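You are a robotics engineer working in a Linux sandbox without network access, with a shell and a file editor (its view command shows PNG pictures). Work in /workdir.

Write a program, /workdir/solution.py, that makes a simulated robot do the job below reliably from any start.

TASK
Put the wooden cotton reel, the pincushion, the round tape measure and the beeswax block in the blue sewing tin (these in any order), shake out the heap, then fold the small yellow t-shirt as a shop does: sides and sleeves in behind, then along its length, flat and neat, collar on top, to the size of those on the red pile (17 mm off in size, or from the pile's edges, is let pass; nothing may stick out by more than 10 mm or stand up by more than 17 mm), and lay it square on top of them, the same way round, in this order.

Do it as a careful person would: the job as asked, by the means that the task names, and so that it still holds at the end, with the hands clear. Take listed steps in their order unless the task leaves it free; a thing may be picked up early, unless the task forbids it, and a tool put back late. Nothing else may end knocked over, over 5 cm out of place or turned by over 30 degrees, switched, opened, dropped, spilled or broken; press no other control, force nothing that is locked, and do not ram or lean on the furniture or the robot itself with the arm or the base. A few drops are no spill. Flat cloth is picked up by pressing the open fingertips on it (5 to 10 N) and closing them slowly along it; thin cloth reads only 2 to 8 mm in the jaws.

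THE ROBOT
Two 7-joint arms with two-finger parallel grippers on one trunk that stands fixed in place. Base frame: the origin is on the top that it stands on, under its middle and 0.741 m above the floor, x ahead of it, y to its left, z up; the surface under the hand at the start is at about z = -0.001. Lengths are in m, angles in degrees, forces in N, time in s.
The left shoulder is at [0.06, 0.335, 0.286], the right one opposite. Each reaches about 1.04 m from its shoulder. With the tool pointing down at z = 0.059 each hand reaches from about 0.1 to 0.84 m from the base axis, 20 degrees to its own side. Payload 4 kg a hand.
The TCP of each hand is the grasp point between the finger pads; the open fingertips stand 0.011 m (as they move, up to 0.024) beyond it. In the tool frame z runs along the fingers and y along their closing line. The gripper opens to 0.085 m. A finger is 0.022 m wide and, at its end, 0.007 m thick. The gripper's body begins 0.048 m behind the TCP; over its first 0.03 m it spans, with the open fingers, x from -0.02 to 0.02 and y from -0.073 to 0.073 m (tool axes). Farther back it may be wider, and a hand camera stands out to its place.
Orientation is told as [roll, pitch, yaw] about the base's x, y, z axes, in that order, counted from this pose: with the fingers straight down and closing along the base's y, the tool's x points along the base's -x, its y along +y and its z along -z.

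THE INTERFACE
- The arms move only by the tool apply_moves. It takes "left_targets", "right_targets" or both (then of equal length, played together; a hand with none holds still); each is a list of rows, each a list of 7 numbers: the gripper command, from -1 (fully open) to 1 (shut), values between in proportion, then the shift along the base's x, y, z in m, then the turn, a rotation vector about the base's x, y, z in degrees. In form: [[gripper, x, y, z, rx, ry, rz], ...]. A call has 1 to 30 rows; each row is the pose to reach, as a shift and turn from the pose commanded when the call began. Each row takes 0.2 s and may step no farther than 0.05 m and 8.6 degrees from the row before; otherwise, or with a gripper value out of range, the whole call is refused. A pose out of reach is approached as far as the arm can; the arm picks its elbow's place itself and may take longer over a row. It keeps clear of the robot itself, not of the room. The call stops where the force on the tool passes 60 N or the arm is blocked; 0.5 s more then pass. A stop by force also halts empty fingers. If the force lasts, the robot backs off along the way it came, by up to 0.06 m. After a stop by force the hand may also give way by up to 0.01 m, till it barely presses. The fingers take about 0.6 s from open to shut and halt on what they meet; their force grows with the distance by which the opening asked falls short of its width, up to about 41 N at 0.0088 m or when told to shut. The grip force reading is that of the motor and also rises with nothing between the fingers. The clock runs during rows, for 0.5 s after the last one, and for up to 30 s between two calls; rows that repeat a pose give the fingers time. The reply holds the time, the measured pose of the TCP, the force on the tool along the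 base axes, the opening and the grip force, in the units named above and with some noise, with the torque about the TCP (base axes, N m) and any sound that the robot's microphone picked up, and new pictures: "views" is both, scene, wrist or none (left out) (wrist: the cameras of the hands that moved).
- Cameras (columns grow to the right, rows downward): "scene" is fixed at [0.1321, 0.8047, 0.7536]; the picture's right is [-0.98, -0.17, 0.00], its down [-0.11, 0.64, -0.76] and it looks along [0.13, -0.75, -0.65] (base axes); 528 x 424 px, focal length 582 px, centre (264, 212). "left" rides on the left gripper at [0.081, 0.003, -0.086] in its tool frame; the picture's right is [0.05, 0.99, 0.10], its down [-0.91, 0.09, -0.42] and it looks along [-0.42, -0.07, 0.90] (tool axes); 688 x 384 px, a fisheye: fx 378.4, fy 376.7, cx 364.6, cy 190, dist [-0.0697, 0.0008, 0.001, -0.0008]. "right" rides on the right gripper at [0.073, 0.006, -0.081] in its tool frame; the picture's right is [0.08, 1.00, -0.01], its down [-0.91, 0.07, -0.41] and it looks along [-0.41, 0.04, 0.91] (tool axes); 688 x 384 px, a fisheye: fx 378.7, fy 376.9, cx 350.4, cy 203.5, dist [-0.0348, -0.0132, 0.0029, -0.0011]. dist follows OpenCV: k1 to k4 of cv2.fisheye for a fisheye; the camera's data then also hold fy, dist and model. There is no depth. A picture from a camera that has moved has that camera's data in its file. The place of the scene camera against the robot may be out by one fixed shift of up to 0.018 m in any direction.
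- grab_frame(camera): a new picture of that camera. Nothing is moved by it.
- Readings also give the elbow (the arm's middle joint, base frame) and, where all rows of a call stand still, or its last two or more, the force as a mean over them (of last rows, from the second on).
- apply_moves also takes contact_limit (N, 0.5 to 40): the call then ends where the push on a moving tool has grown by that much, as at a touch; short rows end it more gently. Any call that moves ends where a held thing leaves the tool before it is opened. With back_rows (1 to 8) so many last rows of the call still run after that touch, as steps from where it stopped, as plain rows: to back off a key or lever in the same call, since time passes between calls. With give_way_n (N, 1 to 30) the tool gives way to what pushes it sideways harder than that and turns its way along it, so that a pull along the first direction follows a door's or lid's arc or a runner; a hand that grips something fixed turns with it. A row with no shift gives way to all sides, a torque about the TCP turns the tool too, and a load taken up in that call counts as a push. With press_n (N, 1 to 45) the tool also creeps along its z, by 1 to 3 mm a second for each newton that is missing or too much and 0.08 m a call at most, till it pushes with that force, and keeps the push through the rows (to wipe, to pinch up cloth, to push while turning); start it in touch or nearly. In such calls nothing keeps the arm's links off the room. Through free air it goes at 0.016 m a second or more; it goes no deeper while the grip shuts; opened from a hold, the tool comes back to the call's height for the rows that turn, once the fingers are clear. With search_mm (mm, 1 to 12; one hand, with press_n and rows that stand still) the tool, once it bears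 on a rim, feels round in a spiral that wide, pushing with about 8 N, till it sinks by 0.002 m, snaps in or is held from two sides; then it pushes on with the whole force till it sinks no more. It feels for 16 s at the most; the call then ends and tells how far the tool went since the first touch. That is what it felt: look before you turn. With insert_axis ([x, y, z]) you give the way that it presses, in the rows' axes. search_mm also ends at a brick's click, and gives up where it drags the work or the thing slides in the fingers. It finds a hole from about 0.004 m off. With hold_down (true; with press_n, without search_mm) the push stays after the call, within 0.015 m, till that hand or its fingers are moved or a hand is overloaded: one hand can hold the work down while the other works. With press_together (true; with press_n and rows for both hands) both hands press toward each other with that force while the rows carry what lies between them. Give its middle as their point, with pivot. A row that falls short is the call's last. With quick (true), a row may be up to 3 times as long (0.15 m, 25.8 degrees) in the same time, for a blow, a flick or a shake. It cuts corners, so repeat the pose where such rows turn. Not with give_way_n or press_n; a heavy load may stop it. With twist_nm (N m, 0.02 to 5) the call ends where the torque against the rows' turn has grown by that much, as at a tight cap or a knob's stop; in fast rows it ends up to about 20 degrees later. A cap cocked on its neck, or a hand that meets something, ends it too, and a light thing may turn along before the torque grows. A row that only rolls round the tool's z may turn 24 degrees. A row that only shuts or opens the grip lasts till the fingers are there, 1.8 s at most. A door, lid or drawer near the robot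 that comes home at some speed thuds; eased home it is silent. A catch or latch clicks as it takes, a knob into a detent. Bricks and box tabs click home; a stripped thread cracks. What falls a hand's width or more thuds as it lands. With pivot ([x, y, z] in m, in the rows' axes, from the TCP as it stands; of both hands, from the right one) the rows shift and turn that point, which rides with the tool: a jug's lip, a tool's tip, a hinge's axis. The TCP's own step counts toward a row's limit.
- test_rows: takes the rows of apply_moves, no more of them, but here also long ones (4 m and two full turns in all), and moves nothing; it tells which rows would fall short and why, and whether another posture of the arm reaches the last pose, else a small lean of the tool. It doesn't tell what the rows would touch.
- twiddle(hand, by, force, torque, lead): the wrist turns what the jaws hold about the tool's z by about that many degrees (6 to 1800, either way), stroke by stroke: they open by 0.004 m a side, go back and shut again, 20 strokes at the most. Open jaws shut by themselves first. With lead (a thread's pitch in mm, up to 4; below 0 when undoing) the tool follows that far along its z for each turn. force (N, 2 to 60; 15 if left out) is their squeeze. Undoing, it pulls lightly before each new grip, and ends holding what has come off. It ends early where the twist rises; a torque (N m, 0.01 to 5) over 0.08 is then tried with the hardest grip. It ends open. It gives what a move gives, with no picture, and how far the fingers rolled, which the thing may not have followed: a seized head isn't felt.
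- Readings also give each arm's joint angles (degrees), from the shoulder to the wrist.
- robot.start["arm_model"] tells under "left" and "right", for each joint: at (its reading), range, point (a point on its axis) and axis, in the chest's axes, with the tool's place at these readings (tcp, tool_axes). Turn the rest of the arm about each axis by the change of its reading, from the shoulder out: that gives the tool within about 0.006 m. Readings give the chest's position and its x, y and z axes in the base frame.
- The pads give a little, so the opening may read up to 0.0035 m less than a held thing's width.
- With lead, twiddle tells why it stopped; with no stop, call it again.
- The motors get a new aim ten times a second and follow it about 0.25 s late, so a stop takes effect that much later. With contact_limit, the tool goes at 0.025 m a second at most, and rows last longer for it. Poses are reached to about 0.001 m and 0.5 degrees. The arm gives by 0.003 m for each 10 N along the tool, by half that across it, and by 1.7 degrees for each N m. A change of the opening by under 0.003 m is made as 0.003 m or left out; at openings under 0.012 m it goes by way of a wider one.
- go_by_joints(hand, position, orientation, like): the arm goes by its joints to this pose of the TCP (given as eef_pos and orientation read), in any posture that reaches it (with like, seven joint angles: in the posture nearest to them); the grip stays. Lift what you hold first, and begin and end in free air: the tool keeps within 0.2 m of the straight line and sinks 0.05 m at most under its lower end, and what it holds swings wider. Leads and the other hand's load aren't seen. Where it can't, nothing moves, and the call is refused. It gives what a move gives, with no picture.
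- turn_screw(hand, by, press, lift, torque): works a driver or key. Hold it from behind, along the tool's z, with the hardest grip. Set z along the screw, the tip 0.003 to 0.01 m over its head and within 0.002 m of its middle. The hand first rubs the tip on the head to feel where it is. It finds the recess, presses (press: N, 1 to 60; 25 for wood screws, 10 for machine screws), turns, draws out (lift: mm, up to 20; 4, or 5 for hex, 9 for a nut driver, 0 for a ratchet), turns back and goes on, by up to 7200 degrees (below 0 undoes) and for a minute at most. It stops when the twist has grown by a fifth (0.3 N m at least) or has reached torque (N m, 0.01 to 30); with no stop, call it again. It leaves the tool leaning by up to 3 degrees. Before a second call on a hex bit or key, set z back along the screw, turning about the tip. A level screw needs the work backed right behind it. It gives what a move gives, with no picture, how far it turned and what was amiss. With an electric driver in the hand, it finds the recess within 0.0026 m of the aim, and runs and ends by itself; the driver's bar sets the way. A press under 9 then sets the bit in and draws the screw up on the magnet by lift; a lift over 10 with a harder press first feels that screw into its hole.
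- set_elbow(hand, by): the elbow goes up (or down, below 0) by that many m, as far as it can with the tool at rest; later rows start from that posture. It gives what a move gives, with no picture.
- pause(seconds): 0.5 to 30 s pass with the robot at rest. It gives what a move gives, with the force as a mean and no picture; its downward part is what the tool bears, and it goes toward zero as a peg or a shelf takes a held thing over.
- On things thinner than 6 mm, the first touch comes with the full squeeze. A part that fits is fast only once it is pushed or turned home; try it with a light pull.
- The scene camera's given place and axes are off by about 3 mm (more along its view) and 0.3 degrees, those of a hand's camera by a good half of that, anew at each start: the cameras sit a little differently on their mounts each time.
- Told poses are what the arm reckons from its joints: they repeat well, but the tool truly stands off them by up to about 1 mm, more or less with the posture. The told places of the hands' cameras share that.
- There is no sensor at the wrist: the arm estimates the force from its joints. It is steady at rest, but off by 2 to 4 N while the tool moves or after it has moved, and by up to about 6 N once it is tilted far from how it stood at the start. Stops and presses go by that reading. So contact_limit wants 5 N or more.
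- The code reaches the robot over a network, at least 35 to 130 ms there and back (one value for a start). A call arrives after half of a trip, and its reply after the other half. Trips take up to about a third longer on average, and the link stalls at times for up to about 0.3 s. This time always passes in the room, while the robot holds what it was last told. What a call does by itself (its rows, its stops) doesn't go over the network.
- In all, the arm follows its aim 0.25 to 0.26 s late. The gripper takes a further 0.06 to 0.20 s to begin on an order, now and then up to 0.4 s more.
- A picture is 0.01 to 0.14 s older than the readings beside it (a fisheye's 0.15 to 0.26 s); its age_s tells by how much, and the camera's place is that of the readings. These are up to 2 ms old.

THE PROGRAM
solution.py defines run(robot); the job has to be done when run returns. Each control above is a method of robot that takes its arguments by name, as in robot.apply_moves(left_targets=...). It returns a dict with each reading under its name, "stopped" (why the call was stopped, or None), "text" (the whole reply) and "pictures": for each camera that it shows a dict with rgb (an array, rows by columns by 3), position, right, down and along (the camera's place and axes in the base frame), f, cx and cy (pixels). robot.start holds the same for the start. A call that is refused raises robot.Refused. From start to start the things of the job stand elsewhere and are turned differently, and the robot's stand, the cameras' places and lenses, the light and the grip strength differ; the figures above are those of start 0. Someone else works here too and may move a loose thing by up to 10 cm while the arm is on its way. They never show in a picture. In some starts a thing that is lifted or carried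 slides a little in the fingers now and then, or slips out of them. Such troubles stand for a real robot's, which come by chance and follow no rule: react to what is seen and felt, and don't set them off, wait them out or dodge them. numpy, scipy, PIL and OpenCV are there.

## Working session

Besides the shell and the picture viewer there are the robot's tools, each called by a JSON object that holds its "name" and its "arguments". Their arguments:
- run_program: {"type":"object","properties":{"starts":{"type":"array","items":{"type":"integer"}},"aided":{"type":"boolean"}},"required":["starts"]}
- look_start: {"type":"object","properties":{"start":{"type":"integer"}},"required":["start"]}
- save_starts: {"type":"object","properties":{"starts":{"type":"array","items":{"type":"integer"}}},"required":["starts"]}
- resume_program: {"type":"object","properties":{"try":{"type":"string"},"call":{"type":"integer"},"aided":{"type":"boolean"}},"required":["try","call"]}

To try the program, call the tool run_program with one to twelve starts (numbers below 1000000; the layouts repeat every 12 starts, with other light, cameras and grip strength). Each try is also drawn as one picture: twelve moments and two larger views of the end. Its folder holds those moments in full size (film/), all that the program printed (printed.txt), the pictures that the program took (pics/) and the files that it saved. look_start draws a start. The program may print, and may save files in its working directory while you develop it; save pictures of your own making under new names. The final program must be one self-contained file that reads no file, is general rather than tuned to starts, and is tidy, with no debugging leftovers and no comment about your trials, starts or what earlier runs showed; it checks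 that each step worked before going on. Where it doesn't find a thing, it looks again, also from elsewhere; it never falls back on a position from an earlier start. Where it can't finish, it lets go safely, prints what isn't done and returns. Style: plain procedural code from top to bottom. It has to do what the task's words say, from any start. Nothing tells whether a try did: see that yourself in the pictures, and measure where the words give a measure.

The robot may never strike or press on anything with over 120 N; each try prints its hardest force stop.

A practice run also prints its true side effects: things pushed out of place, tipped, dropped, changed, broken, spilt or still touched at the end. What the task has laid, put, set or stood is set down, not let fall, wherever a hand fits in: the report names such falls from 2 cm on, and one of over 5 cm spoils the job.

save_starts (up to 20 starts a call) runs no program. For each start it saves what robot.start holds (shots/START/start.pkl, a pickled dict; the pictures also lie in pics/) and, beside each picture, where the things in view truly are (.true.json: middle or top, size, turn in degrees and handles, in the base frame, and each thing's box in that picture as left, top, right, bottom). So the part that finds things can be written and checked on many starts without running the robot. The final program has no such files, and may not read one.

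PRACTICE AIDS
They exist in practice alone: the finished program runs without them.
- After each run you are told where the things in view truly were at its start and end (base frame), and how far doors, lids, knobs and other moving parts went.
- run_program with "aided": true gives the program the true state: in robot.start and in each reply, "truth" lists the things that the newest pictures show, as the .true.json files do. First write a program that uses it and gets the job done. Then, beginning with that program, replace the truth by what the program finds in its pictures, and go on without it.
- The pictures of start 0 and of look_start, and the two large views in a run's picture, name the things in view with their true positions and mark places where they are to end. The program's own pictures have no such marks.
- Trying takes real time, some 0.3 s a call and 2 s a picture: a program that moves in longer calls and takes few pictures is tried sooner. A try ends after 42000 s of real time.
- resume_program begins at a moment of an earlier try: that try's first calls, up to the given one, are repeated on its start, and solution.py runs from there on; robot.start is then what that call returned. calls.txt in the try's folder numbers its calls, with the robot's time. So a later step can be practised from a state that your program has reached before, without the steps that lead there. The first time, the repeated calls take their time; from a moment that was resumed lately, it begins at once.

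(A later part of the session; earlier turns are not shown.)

```bash
cd /workdir && cat dev/d_things.py dev/e_cloth.py
```

```text
# ---------------------------------------------------------------- the tin and the small things

SLOTS = {'pincushion': (-0.031, 0.031), 'tape measure': (-0.03, -0.031), 'reel': (0.037, 0.033), 'beeswax': (0.037, -0.03)}


def in_tin(frame):
    return beside(st['tin'], TIN, frame) < -0.01


def locate(pictures, name, near, reach, but=()):
    """The frame of a thing that stands on the table, on the board or in the tin; None if it is not seen."""
    frame, score = find(pictures, name, near, reach, level(near), but)
    frame, score = find(pictures, name, frame, 0.012, level(frame) + (TIN_FLOOR if name != 'tin' and in_tin(frame) else 0), but)
    return frame if score > SURE else None


def see_tin(near):
    """Look at the tin, searching more widely if need be, and give the pictures."""
    for reach, heights in ((0.14, (0.36, 0.42)), (0.3, (0.45, 0.55)), (0.6, (0.55, 0.62))):
        pictures = view(patch(near, (-reach, -0.8 * reach), (reach, 0.8 * reach), 0.02), heights, enough=0.9)
        frame = locate(pictures, 'tin', near, reach + 0.06)
        if frame is not None:
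            st['tin'] = np.r_[frame[:2], st['tin'][2] + wrap(frame[2] - st['tin'][2], 180)]
            return pictures
    raise Failed('the tin is not to be seen')


def see_things():
    """Find the board, the tin and the four small things anew."""
    pictures, st['things'] = see_tin(st['board']), {}
    frame, score = find(pictures, 'board', st['board'], 0.11)
    if score > SURE:
        st['board'] = frame
    for reach in (0.24, 0.3, 0.5):
        for name in (name for name in SIZES if name not in st['things']):
            frame = locate(pictures, name, st['board'], reach, [(frame, SIZES[other]) for other, frame in st['things'].items()])
            if frame is not None:
                st['things'][name] = frame
        if len(st['things']) == len(SIZES):
            return
        pictures = view(patch(st['board'], (-reach, -reach), (reach, reach), 0.02), (0.45, 0.55), most=3)
    raise Failed('not to be seen: ' + ', '.join(name for name in SIZES if name not in st['things']))


def finger_room(name, closing, gap):
    """How near the open fingers come to the tin and to the other things."""
    fingers = out_of(np.r_[st['things'][name][:2], closing], [(x * (gap / 2 + 0.006), y) for x in (-1, 1) for y in (-0.007, 0.007)])
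    gaps = [beside(st['tin'], TIN, fingers) - 0.003]
    gaps += [length(fingers[:, :2] - frame[:2]) - SIZES[other][0] / 2 for other, frame in st['things'].items() if other != name]
    return np.min(gaps) - 0.007


def plan_lift(start, end, closings, lift):
    """A plan to go down to one place and over to another, with the closing line's bearing at each."""
    first, second = (tool(closing + 90) for closing in closings)
    top = max(start[2], end[2]) + lift
    path = [(start + 0.145 * UP, first, 8), (start + 0.06 * UP, first, 0), (start, first, 0), (np.r_[start[:2], top], first, 0),
            (np.r_[end[:2], top], second, 0), (end, second, 0)]
    return cheapest([plan_either_way({hand: path}) for hand in HANDS])


def take_over(best, gap, least):
    """Grip, carry and set down as planned, unless the jaws hold less than `least`."""
    begin(best)
    (hand, path), = best['path'].items()
    if move({hand: [(*path[1], gap)]}) and move({hand: [path[2]]}, contact_limit=10):
        move({hand: [(None, None, 0.0)]})
        if jaw(hand) > least and move({hand: path[3:-1]}, pace=0.02) and jaw(hand) > least:
            move({hand: path[-1:]}, contact_limit=8)
    move({hand: [(None, None, gap)]})
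    carry({hand: [(pose(hand)[0] + up * UP, upright(hand), slack) for up, slack in ((0.06, 0), (0.14, 25))]})


def plan_into_tin(name, gap):
    frame, (long, wide, high) = st['things'][name], SIZES[name]
    closings = frame[2] + np.array([90]) if long > wide else np.arange(0, 180, 10)
    closing = max(closings, key=lambda c: min(finger_room(name, c, gap), 0.015) - abs(wrap(c - st['tin'][2], 180)) / 20000)
    slots = out_of(st['tin'], np.array([(1, 1), (1, -1), (-1, 1), (-1, -1)]) * SLOTS[name], level(st['tin']) + TIN_FLOOR)
    slot = max(slots, key=lambda slot: min([0.055] + [length(slot[:2] - other[:2]) for other in st['things'].values() if in_tin(other)]))
    above = (0.002 if high < 0.03 else 0.006) * UP
    return plan_lift(at(frame, level(frame)) + above, slot + above, (closing, closing + wrap(st['tin'][2] - closing, 180)), 0.048)


def put_in_tin(name):
    """Go above a thing, see whether it is still there, and carry it to a free quarter of the tin."""
    gap = SIZES[name][1] + 0.014
    best = plan_into_tin(name, gap)
    begin(best)
    frame = locate([look(*best['path'])], name, st['things'][name], 0.012)
    if frame is not None:
        st['things'][name] = frame
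        take_over(plan_into_tin(name, gap), gap, 0.01)


def fill_tin():
    for _ in range(14):
        see_things()
        outside = [name for name in SIZES if not in_tin(st['things'][name])]
        if not outside:
            return
        put_in_tin(outside[0])
    raise Failed('not in the tin: ' + ', '.join(outside))


def plan_tin(goal):
    """A plan to carry the tin by one of its short walls."""
    walls = [[out_of(frame, (end * (TIN[0] / 2 + 0.001), 0), level(frame) + 0.011) for frame in (st['tin'], goal)] for end in (1, -1)]
    return cheapest([plan_lift(*wall, (st['tin'][2], goal[2]), 0.018) for wall in walls])


def move_tin(goal):
    st['boxes'].pop('tin', None)
    for _ in range(4):
        best = plan_tin(goal)
        begin(best)
        frame = locate([look(*best['path'])], 'tin', st['tin'], 0.11)
        if frame is None or length(frame[:2] - st['tin'][:2]) < 0.006:
            take_over(best, 0.024, -1)
            st['tin'] = np.r_[pose(*best['path'])[0][:2] + goal[:2] - best['path'][next(iter(best['path']))][-1][0][:2], goal[2]]
        see_tin(st['tin'])
        if length(st['tin'][:2] - goal[:2]) < 0.015 and abs(st['tin'][2] - goal[2]) < 10:
            st['boxes']['tin'] = (st['tin'], (*TIN[:2], level(st['tin']) + TIN_FLOOR + SIZES['reel'][2]))
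            return
    raise Failed('the tin does not get to its place')


# ---------------------------------------------------------------- handling cloth

SIDE = {'left': 1, 'right': -1}
WIDTH = 0.184                       # of the folded shirt
DIAGONAL = 0.455                    # from a held sleeve to the held far corner of the hem

# The shirt's outline on the folding place: laid down by a sleeve and the far corner of the hem, and lying open.
ACROSS = np.array([(-124, 258), (-146, 180), (-112, 156), (-132, -240), (-114, -256), (-56, -190), (70, -108), (88, -150),
                   (162, -138), (172, -34), (150, 96), (84, 184), (-20, 236)]) / 1000
OPEN = np.array([(-200, -160), (45, -162), (35, -200), (110, -245), (175, -175), (222, -55), (222, 55), (175, 175),
                 (110, 245), (35, 200), (45, 162), (-200, 160)]) / 1000
STRIP = np.clip(OPEN, [-1, -WIDTH / 2], [1, WIDTH / 2])


def cloth_map(pictures, frame, height):
    """Where the pictures show yellow cloth round a frame, and where they show the table at all."""
    yellow, known = from_above(pictures, yellowness, frame, REACH, height)
    yellow *= free_room(out_of(frame, grid(REACH, CELL)), but='pile') > 0
    return cv2.morphologyEx((yellow > 0.22).astype(np.uint8), cv2.MORPH_OPEN, disc(3)), known


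def see_cloth(frame, points, height=0.004, heights=(0.42, 0.52, 0.6), rounds=3):
    """The outline of the yellow cloth in a frame, from pictures of these points and of where it goes on beyond them."""
    pictures = []
    for _ in range(rounds):
        pictures += view(points, heights, enough=0.95)
        st['cloth'], known = cloth_map(pictures, frame, height)
        outline = outline_of(st['cloth'])
        if outline is None or area(outline) < 0.002:
            outline, points = None, patch(frame, (-0.3, -0.3), (0.3, 0.3))
            continue
        unseen = ~known & (cv2.dilate(filled(outline).astype(np.uint8), disc(3)) > 0)
        if unseen.sum() < 25:
            break
        points = out_of(frame, grid(REACH, CELL)[~known & (cv2.dilate(unseen.astype(np.uint8), disc(15)) > 0)][::20], height)
    if outline is None:
        raise Failed('the yellow shirt is not to be seen')
    return outline


def print_shows(outline):
    """Whether the newest map shows the shirt's print, which is on its front."""
    inner = cv2.erode(filled(outline).astype(np.uint8), disc(15))
    return (inner > st['cloth']).sum() * CELL ** 2 > 0.0006


def walk(outline, index, distance):
    """The place on an outline that lies this far on from one of its points, and the way out there."""
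    smooth = ndimage.gaussian_filter1d(np.roll(outline, -index, 0), 3, axis=0, mode='wrap')
    run = np.cumsum(length(np.diff(smooth, axis=0, prepend=smooth[:1])))
    k = np.abs(run - distance % run[-1]).argmin()
    along = unit(smooth[(k + 10) % len(smooth)] - smooth[k - 10])
    return smooth[k], np.array([along[1], -along[0]])


def plan_pinch(spots, then={}, gap=0.04, sweep=1.0):
    """A plan to pinch up cloth at spots (place, bearing of the outer finger) and go on by the waypoints `then`.

    With a sweep of 1 the inner finger stays at the place while the outer one comes to it.
    """
    paths, shifts = {}, {}
    for hand, (place, out) in spots.items():
        shifts[hand], axes = sweep * gap / 2 * heading(out), tool(out + 90)
        middle = place + shifts[hand]
        middle[2] += level(patch(np.r_[middle[:2], out], (-gap / 2 - 0.008, -0.012), (gap / 2 + 0.008, 0.012)))
        paths[hand] = [(middle + up * UP, axes, slack) for up, slack in ((0.13, 46), (0.05, -35), (0, -35))] + then.get(hand, [])
    gaps, st['gap'] = st['gap'], dict(st['gap'], **dict.fromkeys(spots, gap))
    best, st['gap'] = plan_either_way(paths), gaps
    return dict(best, gap=gap, shifts=shifts)


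def pinch(best):
    """Pinch as planned, a little farther in where the jaws stay empty, and give the waypoints that are to follow."""
    begin(best)
    empty = best['path']
    for deeper in (0, 0.4, 0.8):
        inward = {hand: -deeper * best['shifts'][hand] for hand in empty}
        move({hand: [(path[1][0] + inward[hand], path[1][1], best['gap']), (path[2][0] + inward[hand] + 0.008 * UP, path[2][1])]
              for hand, path in empty.items()})
        parts = np.r_[0, 0, 0, np.linspace(0, 1, 7)]
        rows = {hand + '_targets': [[grip_value(best['gap'] * (1 - part)), *(-part * best['shifts'][hand]), 0, 0, 0] for part in parts]
                for hand in empty}
        command('apply_moves', **rows, press_n=8)
        st['gap'].update(dict.fromkeys(empty, 0.0))
        empty = {hand: path for hand, path in empty.items() if jaw(hand) < 0.0008}
        if not empty:
            return {hand: path[3:] for hand, path in best['path'].items()}
        move({hand: [(pose(hand)[0] + 0.012 * UP,), (None, None, 0.025)] for hand in empty})
    raise Failed('the fingers find no cloth')


def kept(moved):
    if not moved:
        raise Failed('the cloth left a hand')


def let_go(hands, gap=0.035):
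    move({hand: [(None, None, gap)] for hand in hands})
    carry({hand: [(pose(hand)[0] + 0.12 * UP, upright(hand), 46)] for hand in hands})


def abreast(frame, width, stations, axes):
    """Waypoints for both hands side by side over a frame: (forward, height, lean allowed) each."""
    return {hand: [(out_of(frame, (x, SIDE[hand] * width / 2), height), axes[hand], slack) for x, height, slack in stations]
            for hand in HANDS}


def shake():
    swing = 0.035 * heading(st['place'][2])
    paths = {hand: [(pose(hand)[0] + f * swing, upright(hand), 60) for f in (1, 1, -1, -1, 1, 1, 0)] for hand in HANDS}
    kept(carry(paths, pace=0.1, rest=3, quick=True))


def plan_tip(hand, frame, outline, tip, deep, closing, gap):
    """A plan to pinch the cloth a little way in from a tip of its outline, with the closing line turned so far from the tip."""
    inward = unit(outline[length(outline - tip) < 0.05].mean(0) - tip)
    closing += frame[2] + bearing(inward)
    then = abreast(st['across'], DIAGONAL, [(0.0, 0.37, 60), (0.17, 0.29, 60), (-0.11, 0.04, 46)], dict.fromkeys(HANDS, tool(closing + 90)))
    return plan_pinch({hand: (out_of(frame, tip + deep * inward), closing)}, then, gap, sweep=0)


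def take_tip(frame, outline, tip):
    pinch(cheapest((plan_tip('left', frame, outline, tip, 0.018, closing, 0.04) for closing in (0, 45, -45, 90)), BARRED))


def take_tail():
    """Let the shirt hang from the left hand, lay its lowest part on the table and take its tip with the right hand."""
    place, axes = st['place'], upright('left')
    path = [(pose('left')[0] + 0.1 * UP, axes, 46), (out_of(place, (-0.07, -0.1), 0.57), axes, 86),
            (out_of(place, (-0.08, -0.12), 0.52), axes, 86), (out_of(place, (0.06, 0.24), 0.24), axes, 60)]
    make_way('right', arm_balls('left', plan({'left': path}, True)['q']['left']).reshape(-1, 4))
    kept(carry({'left': path[:2]}, rest=2))
    kept(carry({'left': path[2:]}))
    frame = shifted(np.r_[path[3][0][:2], bearing(path[2][0] - path[3][0])], 0.3)
    outline = see_cloth(frame, patch(frame, (-0.06, -0.13), (0.14, 0.13)), heights=(0.33, 0.42), rounds=1)
    tip = outline[(length(outline - [-0.3, 0]) - 0.35 * outline[:, 1]).argmax()]
    pinch(cheapest((plan_tip('right', frame, outline, tip, 0.03, closing, 0.05) for closing in (90, 55, 125)), BARRED))


def lay_across():
    """Stretch the shirt between the hands, shake it out, lay it down and give its outline."""
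    axes = {hand: upright(hand) for hand in HANDS}
    raised = abreast(st['across'], DIAGONAL, [(0.0, 0.37, 60)], axes)
    kept(carry({hand: [(pose(hand)[0] + 0.06 * UP, axes[hand], 46)] + raised[hand] for hand in HANDS}))
    shake()
    kept(carry(abreast(st['across'], DIAGONAL - 0.01, [(0.17, 0.31, 60), (0.17, 0.27, 60), (-0.11, 0.02, 35)], axes)))
    let_go(HANDS)
    return see_cloth(st['across'], patch(st['across'], (-0.1, -0.2), (0.2, 0.2)), 0.008, rounds=2)


def plan_shoulders(outline):
    """A plan to take the shoulders of a shirt that lies across, let it hang and lay it open."""
    place, spots = st['across'], {}
    cuff = (outline @ [0.8, -0.6]).argmax()
    for hand in HANDS:
        point, out = walk(outline, cuff, 0.29 + SIDE[hand] * (0.072 + P['wide'][hand]))
        spots[hand] = (out_of(place, point - 0.028 * out), place[2] + bearing(out))
    stations = [(0.03, 0.15, 60), (-0.1, 0.42, 60), *[(-0.23, 0.41, 60)] * 3, (-0.22, 0.36, 60), (-0.12, 0.3, 60), (0.15, 0.06, 46), (0.165, 0.008, 35)]
    return plan_pinch(spots, abreast(st['place'], 0.12 + 0.9 * sum(P['wide'].values()), stations, dict.fromkeys(HANDS, tool(place[2] + 90))))


def edge(outline, xs, side):
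    """How far an outline reaches to one side at these places along it."""
    level = np.abs(outline[:, 0] - np.asarray(xs)[..., None]) < 1.5 * CELL
    return side * np.where(level, side * outline[:, 1], -1).max(-1)


def lined_up(frame, outline):
    """A frame along the shirt's middle with its origin half a shirt from the hem, and the outline in it."""
    for _ in range(3):
        hem = np.median(edge(outline[:, ::-1], np.linspace(-0.06, 0.06, 7), -1))
        xs = hem + np.linspace(0.06, 0.18, 7)
        slope, offset = np.polyfit(xs, (edge(outline, xs, 1) + edge(outline, xs, -1)) / 2, 1)
        shift = np.array([hem + 0.2, offset + slope * (hem + 0.2), np.degrees(np.arctan(slope))])
        frame, outline = shifted(frame, *shift), into(shift, outline)
    return frame, outline


def arc(start, reach, skew, out, end, lean, aside):
    """Waypoints that turn held cloth over a line `reach` inward of it, leave it `end` above the surface and go clear."""
    line, path = start - reach * heading(out), []
    end += level(patch(np.r_[line[:2], out], (-reach - 0.03, -0.02), (-reach + 0.03, 0.02)))
    for angle in range(30, 181, 30):
        part = angle / 180
        across, up, _ = [reach - 0.004 * part, min(reach, P['arc']), 0] * heading(angle)
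        path.append((line + across * heading(out) + (0.003 + 0.85 * up + end * part) * UP + min(1, 2 * part) * aside,
                     tool(out + 90 + skew * (1 - 2 * part), lean * max(0, 1.5 * part - 0.5), out), 46))
    away = path[-1][0] - 0.03 * heading(out)
    return path + [(away + up * UP, *path[-1][1:]) for up in (0.02, 0.1)]


def plan_fold(grips, out, end, gap, lean, stretch=0.0):
    """A plan to pinch cloth at two grips (place, distance from the fold, skew of the jaws) and fold it over."""
    middle = (grips[0][0] + grips[1][0]) / 2
    order = sorted((HANDS, HANDS[::-1]), key=lambda hands: sum(length(grip[0] - shoulder(hand)) ** 2 for hand, grip in zip(hands, grips)))
    return cheapest((plan_pinch({hand: (place, out + skew) for hand, (place, _, skew) in zip(hands, grips)},
                                {hand: arc(*grip, out, end, lean, stretch * unit(grip[0] - middle)) for hand, grip in zip(hands, grips)}, gap)
                     for hands in order), 20)


def plan_side(frame, outline, side, line):
    """A plan to fold a side in by its hem and its sleeve."""
    sleeve = np.arange(0.03, 0.14, 0.004)
    cuff = sleeve[(ndimage.uniform_filter1d(side * edge(outline, sleeve, side), 7) + P['high'] * sleeve).argmax()]

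    def grip(x, deep, more, skew=0):
        y = edge(outline, x, side) - side * deep
        return out_of(frame, (x, y)), side * (y - line) + more, side * skew

    return cheapest((plan_fold([grip(-0.16 - skew / 4000, 0.024, P['more'][0], skew), grip(cuff, deep, P['more'][1])], frame[2] + 90 * side, 0.012, 0.04, 30)
                     for skew, deep in ((0, 0.024), (35, 0.024), (0, 0.045), (35, 0.06))), 60)


def plan_length(frame, outline):
    """A plan to fold the collar end over the hem end by the shoulders."""
    ys = np.array(P['ys']) + (edge(outline, 0.1, 1) + edge(outline, 0.1, -1)) / 2
    line = outline[:, 0].max() - PILE[0] - 0.007
    return cheapest((plan_fold([(out_of(frame, (x, y), 0.003), x - line, 0) for x, y in zip(edge(outline[:, ::-1], ys, 1) - deep, ys)],
                               frame[2], 0.015, gap, 10, P['stretch']) for deep, gap in ((P['deep'], P['deep'] + 0.01), (0.035, 0.036))), 60)


def lead_cloth(best, pace=0.03):
    """Pinch cloth, lead it as planned, and open the fingers on the last two steps."""
    then = pinch(best)
    kept(move({hand: path[:-2] for hand, path in then.items()}, pace))
    move({hand: [(None, None, 0.025)] + path[-2:] for hand, path in then.items()}, 0.02)


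def packet_of(frame, outline):
    """The frame of a folded shirt (x toward the collar, as about in the given frame) and the outline in it."""
    for _ in range(3):
        middle = (outline.min(0) + outline.max(0)) / 2
        xs, ys = middle[0] + np.linspace(-0.085, 0.05, 12), middle[1] + np.linspace(-0.07, 0.07, 12)
        left, right, fold = edge(outline, xs, 1), edge(outline, xs, -1), edge(outline[:, ::-1], ys, -1)
        slope = (np.polyfit(xs, left, 1)[0] + np.polyfit(xs, right, 1)[0] - np.polyfit(ys, fold, 1)[0]) / 3
        shift = np.array([(np.median(fold) + outline[:, 0].max()) / 2, np.median(left + right) / 2, np.degrees(np.arctan(slope))])
        frame, outline = shifted(frame, *shift), into(shift, outline)
    return frame, outline
```

```bash
cd /workdir && cat dev/f_pile.py dev/g_job.py
```

```text
# ---------------------------------------------------------------- onto the pile

GRIP_DEPTH = 0.02                   # how far in from its edge the folded shirt is pinched
SPREAD = 0.074                      # how far from its middle the folded shirt rubs on the table, on average
DRAWN = 0.007                       # how far the pile's top shirt is drawn along by cloth that slides onto it
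CORNERS = np.array([(1, 1), (-1, 1), (-1, -1), (1, -1)]) * PILE[:2] / 2
RIM = np.linspace(CORNERS, np.roll(CORNERS, 1, 0), 5, endpoint=False).reshape(-1, 2)


def see_pile():
    """Find the frame of the pile's top shirt, with x toward its collar and away from its print."""
    pictures = view(patch(st['pile'], (-0.14, -0.12), (0.14, 0.12), PILE[2]), (0.4, 0.48))
    frame, score = find(pictures, 'pile', st['pile'], 0.12)
    expect(score > SURE, 'the red pile is not to be seen')
    red, cells = from_above(pictures, redness, frame, 0.14, 0.034)[0], grid(0.14, CELL)
    inner = (np.abs(cells) < 0.07).all(2)
    red = red > 0.45 * np.median(red[inner])
    if cells[inner & ~red][:, 0].sum() > 0:
        frame, red = shifted(frame, 0, 0, 180), red[::-1, ::-1]
    exact = packet_of(frame, outline_of(red))[0]
    st['pile'][:] = exact if length(exact[:2] - frame[:2]) < 0.015 and abs(exact[2] - frame[2]) < 4 else frame


def see_packet(near):
    height = level(near) + 0.012
    outline = see_cloth(near, patch(near, (-0.14, -0.12), (0.14, 0.12), height), height, (0.4, 0.48))
    expect(print_shows(outline), 'the front of the shirt is not on top')
    packet, outline = packet_of(near, outline)
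    expect(overlap(outline, CORNERS) > 0.8, 'the folded shirt is out of shape')
    return packet, outline


def fold_grip(outline):
    return np.array([np.median(edge(outline[:, ::-1], np.linspace(-0.06, 0.06, 7), -1)) + GRIP_DEPTH, 0])


def pulled(frames, grip, way, far):
    """Where the folded shirt slides when a grip is drawn so far, all the time in the same way as seen from the shirt."""
    pull, swing = heading(way)[..., :2], grip[..., ::-1] * [-1, 1]
    spin = (pull * swing).sum(-1) / SPREAD ** 2
    far = far / length(pull + spin[..., None] * swing)
    angle = np.degrees(spin * far)
    return frames + (far * np.sinc(angle / 360))[..., None] * heading(frames[..., 2] + way + angle / 2) + angle[..., None] * UP


def routes(packet, grip, goal):
    """The frames along many routes on which the shirt, drawn by its fold, follows like a trailer to the goal.

    Each is made of a straight, a bend, a straight, a bend and a straight; a radius above zero bends to the left.
    """
    radii = np.outer((1, -1), (0.07, 0.095, 0.125, 0.17, 0.25)).ravel()
    lead, first, second, last = np.transpose([*itertools.product(np.arange(0, 0.25, 0.04), radii, radii, (0, 0.03, 0.08, 0.15, 0.22, 0.3))])
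    axle, yaw = SPREAD ** 2 / length(grip), packet[2] + 180
    between = out_of(goal, np.c_[axle + last, -second]) - out_of(packet, np.c_[axle - lead, -first])
    slant = np.arcsin(np.clip((second - first) / length(between), -1, 1))
    across = bearing(between) - np.degrees(slant)
    bends = [np.abs(radius) * np.radians(np.sign(radius) * angle % 360) for radius, angle in ((first, across - yaw), (second, goal[2] + 180 - across))]
    legs = [(lead, np.inf), (bends[0], first), (length(between) * np.cos(slant), np.inf), (bends[1], second), (last, np.inf)]
    left, place = np.linspace(0, sum(long for long, _ in legs), 40), out_of(packet, (axle, 0))
    for long, radius in legs:
        part = np.clip(left, 0, long)
        angle = np.degrees(part / radius)
        left, place, yaw = left - long, place + (part * np.sinc(angle / 360))[..., None] * heading(yaw + angle / 2), yaw + angle
    return np.dstack([(place + axle * heading(yaw))[..., :2], yaw - 180])[:, np.abs(slant) < 1.5]


def best_route(packet, grip):
    """The frames along a short, smooth route to the pile with room round it; where room is short, it ends askew."""
    def ending(tug):
        goal = pulled(shifted(st['pile'], -DRAWN), grip + [0, 0.07 * np.sign(tug)], 180, -abs(tug))
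        frames = routes(packet, grip, goal)
        swept = placed(frames[1:], RIM)
        steps, turns = length(np.diff(frames[..., :2], axis=0)), np.radians(np.diff(frames[..., 2], axis=0))
        near = np.clip(1 - beside(st['pile'], PILE, swept).min(2) / 0.06, 0.0, 2.5)
        room = free_room(swept, but='pile').min(2)
        crowded = lack(room, 0.025, 0.002) + lack(room, 0.005, 0.0005)
        costs = (steps * (10 + 20 * near + crowded) + turns ** 2 / steps * (0.1 + 3 * near + (turns / steps / 12) ** 4)).sum(0)
        return {'cost': costs.min() + 200 * abs(tug), 'frames': frames[:, costs.argmin()]}

    return cheapest(map(ending, (0, 0.08, -0.08, 0.14, -0.14, 0.2, -0.2)), 120)['frames']


def plan_drag(hand, frames, grip, out, heights):
    """A plan to pinch the folded shirt at a grip, lead it through frames at these heights and lay its edge out."""
    places, outs = placed(frames, grip[None])[:, 0], frames[:, 2] + out
    path = [(at(place, height), tool(angle + 90), 58) for place, height, angle in zip(places, heights, outs)]
    end, axes, _ = path.pop()
    path += [(end + far * heading(outs[-1]) + up * UP, axes, 35) for far, up in ((0, 0), (0.035, 0.012), (0.035, 0.1))]
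    return dict(plan_pinch({hand: (at(places[0], 0.004), outs[0])}, {hand: path[1:]}, 2 * GRIP_DEPTH), end=frames[-1])


def plan_transfer(grip, frames):
    """A plan to drag the folded shirt low along a route, lifting its fold only over the pile's edge."""
    places = placed(frames, grip[None])[:, 0]
    run = np.cumsum(length(np.diff(places, axis=0, prepend=places[:1])))
    fold = beside(st['pile'], PILE, placed(frames, grip + np.outer((-0.08, 0, 0.08), (0, 1))))
    first, rim = (run[off > -0.005][-1] for off in (fold.min(1), fold[:, 1]))
    nodes = np.linspace(0, run[-1], 2 + int(run[-1] / 0.04))
    heights = np.interp(nodes, [first - 0.12, first - 0.035, min(rim + 0.015, run[-1] - 0.08), run[-1] - 0.05, run[-1]],
                        [0.035, 0.1, 0.1, PILE[2] + 0.025, PILE[2] + 0.008])
    frames = np.column_stack([np.interp(nodes, run, column) for column in frames.T])
    return cheapest(plan_drag(hand, frames, grip, 180, heights) for hand in HANDS)


def miss(frames):
    """How far the corners of a folded shirt in these frames lie from those of the pile."""
    return np.abs(into(st['pile'], placed(frames, CORNERS)) - CORNERS).max((-1, -2))


def plan_tug(packet, outline):
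    """A plan for the pull at an edge that, alone or with one more, brings the shirt nearest to lying square on the pile."""
    spots = [(edge(outline[:, ::-1], y, -1) + GRIP_DEPTH, y, 180) for y in np.linspace(-0.07, 0.07, 5)]
    spots += [(x, edge(outline, x, side) - side * GRIP_DEPTH, 90 * side) for x in np.linspace(-0.08, 0.04, 4) for side in (1, -1)]
    x, y, out, askew, far = np.transpose([(*spot, askew, far) for spot in spots for askew in range(-50, 51, 25) for far in np.geomspace(0.008, 0.2, 13)])
    grips = np.c_[x, y]
    once, effort = pulled(packet, grips, out + askew, far), far * (0.05 + (askew / 120) ** 2)
    costs = effort + np.minimum(miss(once), 0.003 + (miss(pulled(once[:, None], grips, out + askew, far)) + 1.5 * effort).min(1))
    costs += np.maximum(-free_room(placed(once, RIM), but='pile').min(1), 0)

    def plans():
        for i in np.argsort(costs)[:12]:
            steps = np.linspace(0, far[i] + P['over'], 3 + int(far[i] / 0.04))
            frames = pulled(packet, grips[i], out[i] + askew[i], steps)
            heights = PILE[2] + np.where(steps < steps[-1], 0.018, 0.008)
            for hand in HANDS:
                yield plan_drag(hand, frames, grips[i], out[i], heights)

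    return cheapest(plans(), 60)


def lay_on_pile(packet, outline):
    see_pile()
    best = plan_transfer(fold_grip(outline), best_route(packet, fold_grip(outline)))
    st['pile'][:] -= DRAWN * heading(best['end'][2])
    for _ in range(6):
        lead_cloth(best, 0.025)
        packet, outline = see_packet(best['end'])
        if miss(packet) < 0.008:
            break
        best = plan_tug(packet, outline)


# ---------------------------------------------------------------- the job

def best_frame(frames, costs, judge, good, apart):
    """The best of some frames by their rough costs, together with what a closer look by `judge` adds."""
    tried = []
    while len(tried) < 20 and len(frames) and min(tried, default=(np.inf,))[0] > costs.min() + good + 5 * len(tried):
        frame = frames[costs.argmin()]
        tried.append((costs.min() + judge(frame), *frame))
        different = length(frames[:, :2] - frame[:2]) + 0.002 * np.abs(frames[:, 2] - frame[2]) > apart
        frames, costs = frames[different], costs[different]
    expect(tried, 'there is no room on the table')
    return np.array(min(tried)[1:])


def reach_cost(hand, places, grip, out):
    """A rough cost for a hand to pinch at a grip, for each of many folding places."""
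    leans = np.radians([0, 16, -16, 25, -25, 35, -35])[:, None, None]
    tips = np.c_[placed(places, np.array([grip]))[:, 0], np.zeros(len(places))]
    span = length(tips + (TIP + WRIST) * (np.sin(leans) * heading(places[:, 2] + out + 90) + np.cos(leans) * UP) - shoulder(hand))
    return (lack(span, 0.28, 0.015) + lack(-span, -0.68, 0.012) + lack(-span, -0.715, 0.001) + 6 * leans[..., 0] ** 2).min(0)


def brink_cost(places, grips):
    """A cost for pinching at these grips near the board's edge, for each of many folding places."""
    return lack(np.abs(beside(st['board'], BOARD, placed(places, np.array(grips)))), 0.048, 0.009).sum(1)


def pinching_cost(places, grips, out):
    """A rough cost for both hands to pinch at two grips, for each of many folding places."""
    ways = [reach_cost('left', places, a, out) + reach_cost('right', places, b, out) for a, b in (grips, grips[::-1])]
    return np.minimum(*ways) + brink_cost(places, grips)


def folding_cost(place):
    st['place'], cost = place, plan_length(shifted(place, 0.012), outline_of(filled(STRIP)))['cost']
    for side in (-1, 1):
        cost += plan_side(place, outline_of(filled(OPEN)), side, side * WIDTH / 2)['cost'] if cost < BARRED else BARRED
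    return cost


def choose_place():
    """Choose where to fold, with room for the open shirt and its edges in reach, and where to lay it across first."""
    places = np.array([shifted(st['table'], along, out, yaw - 90) for along in np.arange(0.25, TABLE[0] - 0.25, 0.015)
                       for out in np.arange(0.25, 0.5, 0.015) for yaw in range(-40, 41, 10)])
    places = places[free_room(placed(places, RIM - [0.13, 0]), but='pile').min(1) > 0]
    room = free_room(placed(places, outline_of(filled(OPEN))[::20])).min(1)
    places, room = places[room > 0], room[room > 0]
    costs = lack(room, 0.035, 0.006) + lack(free_room(placed(places, OPEN[[3, 5, 6, 8]])), 0.085, 0.012).sum(1)
    costs += (places[:, 2] / 20) ** 2 + ((places[:, 2] + 90 - st['table'][2]) / 15) ** 2
    costs += pinching_cost(places, [(0.19, 0.07), (0.19, -0.07)], 0)
    for side in (-1, 1):
        costs += np.minimum(*(pinching_cost(places, [(-0.16, 0.16 * side), (0.11, 0.24 * side)], side * (90 + skew)) + skew / 3 for skew in (0, 35)))
    st['place'] = best_frame(places, costs, folding_cost, 40, 0.03)
    shifts = lattice((-0.08, -0.06), (0.08, 0.06), 13)
    places = np.array([shifted(st['place'], *shift) for shift in shifts])
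    costs = lack(free_room(placed(places, ACROSS)).min(1), 0.06, 0.008) + (length(shifts) / 0.04) ** 2
    st['across'] = places[(costs + pinching_cost(places, [(0.02, 0.21), (0.165, -0.07)], 30)).argmin()]


def see_heap():
    """Search the table for the yellow shirt, and give a frame at it and its outline."""
    for frame in [st['place'], st['pile']] + [shifted(st['table'], along, 0.4) for along in (0.35, 1.1)]:
        try:
            return frame, see_cloth(frame, patch(frame, (-0.3, -0.15), (0, 0.15)), 0.01)
        except Failed:
            continue
    raise Failed('the yellow shirt is not to be seen')


def parking_place(heap):
    """A place for the tin that is out of the way of the folding and of the way from there to the pile."""
    home = st['tin']
    goals = np.array([np.r_[shifted(st['table'], along, out)[:2], home[2] + wrap(st['table'][2] + yaw - home[2], 180)]
                      for along in np.arange(0.1, TABLE[0], 0.025) for out in np.arange(0.09, TABLE[1], 0.025) for yaw in (0, 45, 90, 135)])
    goals = goals[free_room(placed(goals, footprint(TIN))).min(1) > 0.008]
    swept = placed(np.linspace(home, goals, 14)[1:], footprint(TIN, 5))
    room = np.minimum(free_room(swept), beside(*heap, swept)).min((0, 2))
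    frames = best_route(shifted(st['place'], -0.13, 0, 180), np.array([GRIP_DEPTH - PILE[0] / 2, 0]))
    busy = [(st['place'], (0.47, 0.52)), (st['board'], BOARD)] + [(frame, PILE) for frame in frames[::2]]
    clear = np.min([beside(*box, swept[-1]).min(1) for box in busy], 0)
    costs = lack(room, 0.02, 0.004) + lack(clear, 0.07, 0.012) + 5 * length(goals[:, :2] - home[:2]) + np.abs(goals[:, 2] - home[2]) / 60
    walls = placed(np.linspace(home, goals, 8), np.array([(TIN[0] / 2, 0), (-TIN[0] / 2, 0)]))
    spans = np.array([length(walls - shoulder(hand)[:2]) for hand in HANDS])
    costs += (lack(spans, 0.27, 0.01) + lack(-spans, -0.68, 0.01) + lack(into(st['table'], walls).min(-1), 0.1, 0.01)).max(1).min((0, 2))
    return best_frame(goals, costs, lambda goal: plan_tin(goal)['cost'], 15, 0.1)


def release():
    """Lower whatever the hands hold and open them."""
    hands = [hand for hand in HANDS if holds(hand)]
    if hands:
        low = {hand: at(pose(hand)[0], 0.06 + level(pose(hand)[0])) for hand in hands}
        with contextlib.suppress(Failed):
            carry({hand: [(np.minimum(low[hand], pose(hand)[0]), upright(hand), 86)] for hand in hands})
        with contextlib.suppress(Failed):
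            let_go(hands)


def spread(frame, outline, tip):
    """Pick the shirt up by a tip, shake it out and lay it open, face down; give its frame and outline."""
    take_tip(frame, outline, tip)
    take_tail()
    outline = lay_across()
    expect(overlap(outline, ACROSS) > 0.82, 'the shirt is still tangled')
    kept(move(pinch(plan_shoulders(outline))))
    let_go(HANDS)
    outline = see_cloth(st['place'], patch(st['place'], (-0.21, -0.22), (0.22, 0.22)))
    expect(not print_shows(outline), 'the shirt lies face up')
    frame, outline = lined_up(st['place'], outline)
    expect(overlap(outline, OPEN) > 0.88, 'the shirt does not lie open')
    return frame, outline


def fold(frame, outline):
    """Fold the open shirt's sides in and its collar end over; give the frame and outline of the folded shirt."""
    xs, line = np.linspace(-0.17, 0.13, 13), -WIDTH / 2
    for side in (-1, 1):
        lead_cloth(plan_side(frame, outline, side, line))
        outline = see_cloth(frame, patch(frame, (-0.21, -0.11), (0.23, 0.17 - 0.06 * side)), 0.01)
        expect(np.abs(edge(outline, xs, side) - line).max() < 0.025, 'a side is not folded in straight')
        line = np.median(edge(outline, xs, side)) + WIDTH
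    lead_cloth(plan_length(frame, outline))
    return see_packet(shifted(frame, -0.13, 0, 180))


def sleeve_tip(frame, outline):
    """The tip to start again by: the sleeve that brings the shirt face down if it can be told, else the right end."""
    outline, face_up = into(st['place'], out_of(frame, outline)), print_shows(outline)
    aim = outline[outline[:, 1].argmin()]
    for shape, cuffs in ((ACROSS, (0, 8)), (ACROSS * [1, -1], (8, 0)), (OPEN, (8, 3))):
        if overlap(outline, shape) > 0.78:
            aim = shape[cuffs[1] if face_up else cuffs[0]]
    return into(frame, out_of(st['place'], outline[length(outline - 1.2 * aim).argmin()]))


def shake_out_and_fold(frame, outline):
    tip = outline[(length(outline - outline.mean(0)) - 0.2 * length(outline - into(frame, st['board']))).argmax()]
    for _ in range(P['tries']):
        try:
            return fold(*spread(frame, outline, tip))
        except Failed as trouble:
            print('Starting again with the shirt:', trouble)
            release()
            frame, outline = see_heap()
            tip = sleeve_tip(frame, outline)
    raise Failed('the shirt could not be folded')


def job():
    survey()
    fill_tin()
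    home = st['tin']
    see_pile()
    choose_place()
    frame, outline = see_heap()
    move_tin(parking_place((shifted(frame, *(outline.min(0) + outline.max(0)) / 2), np.ptp(outline, axis=0))))
    lay_on_pile(*shake_out_and_fold(frame, outline))
    move_tin(home)
    fill_tin()
```

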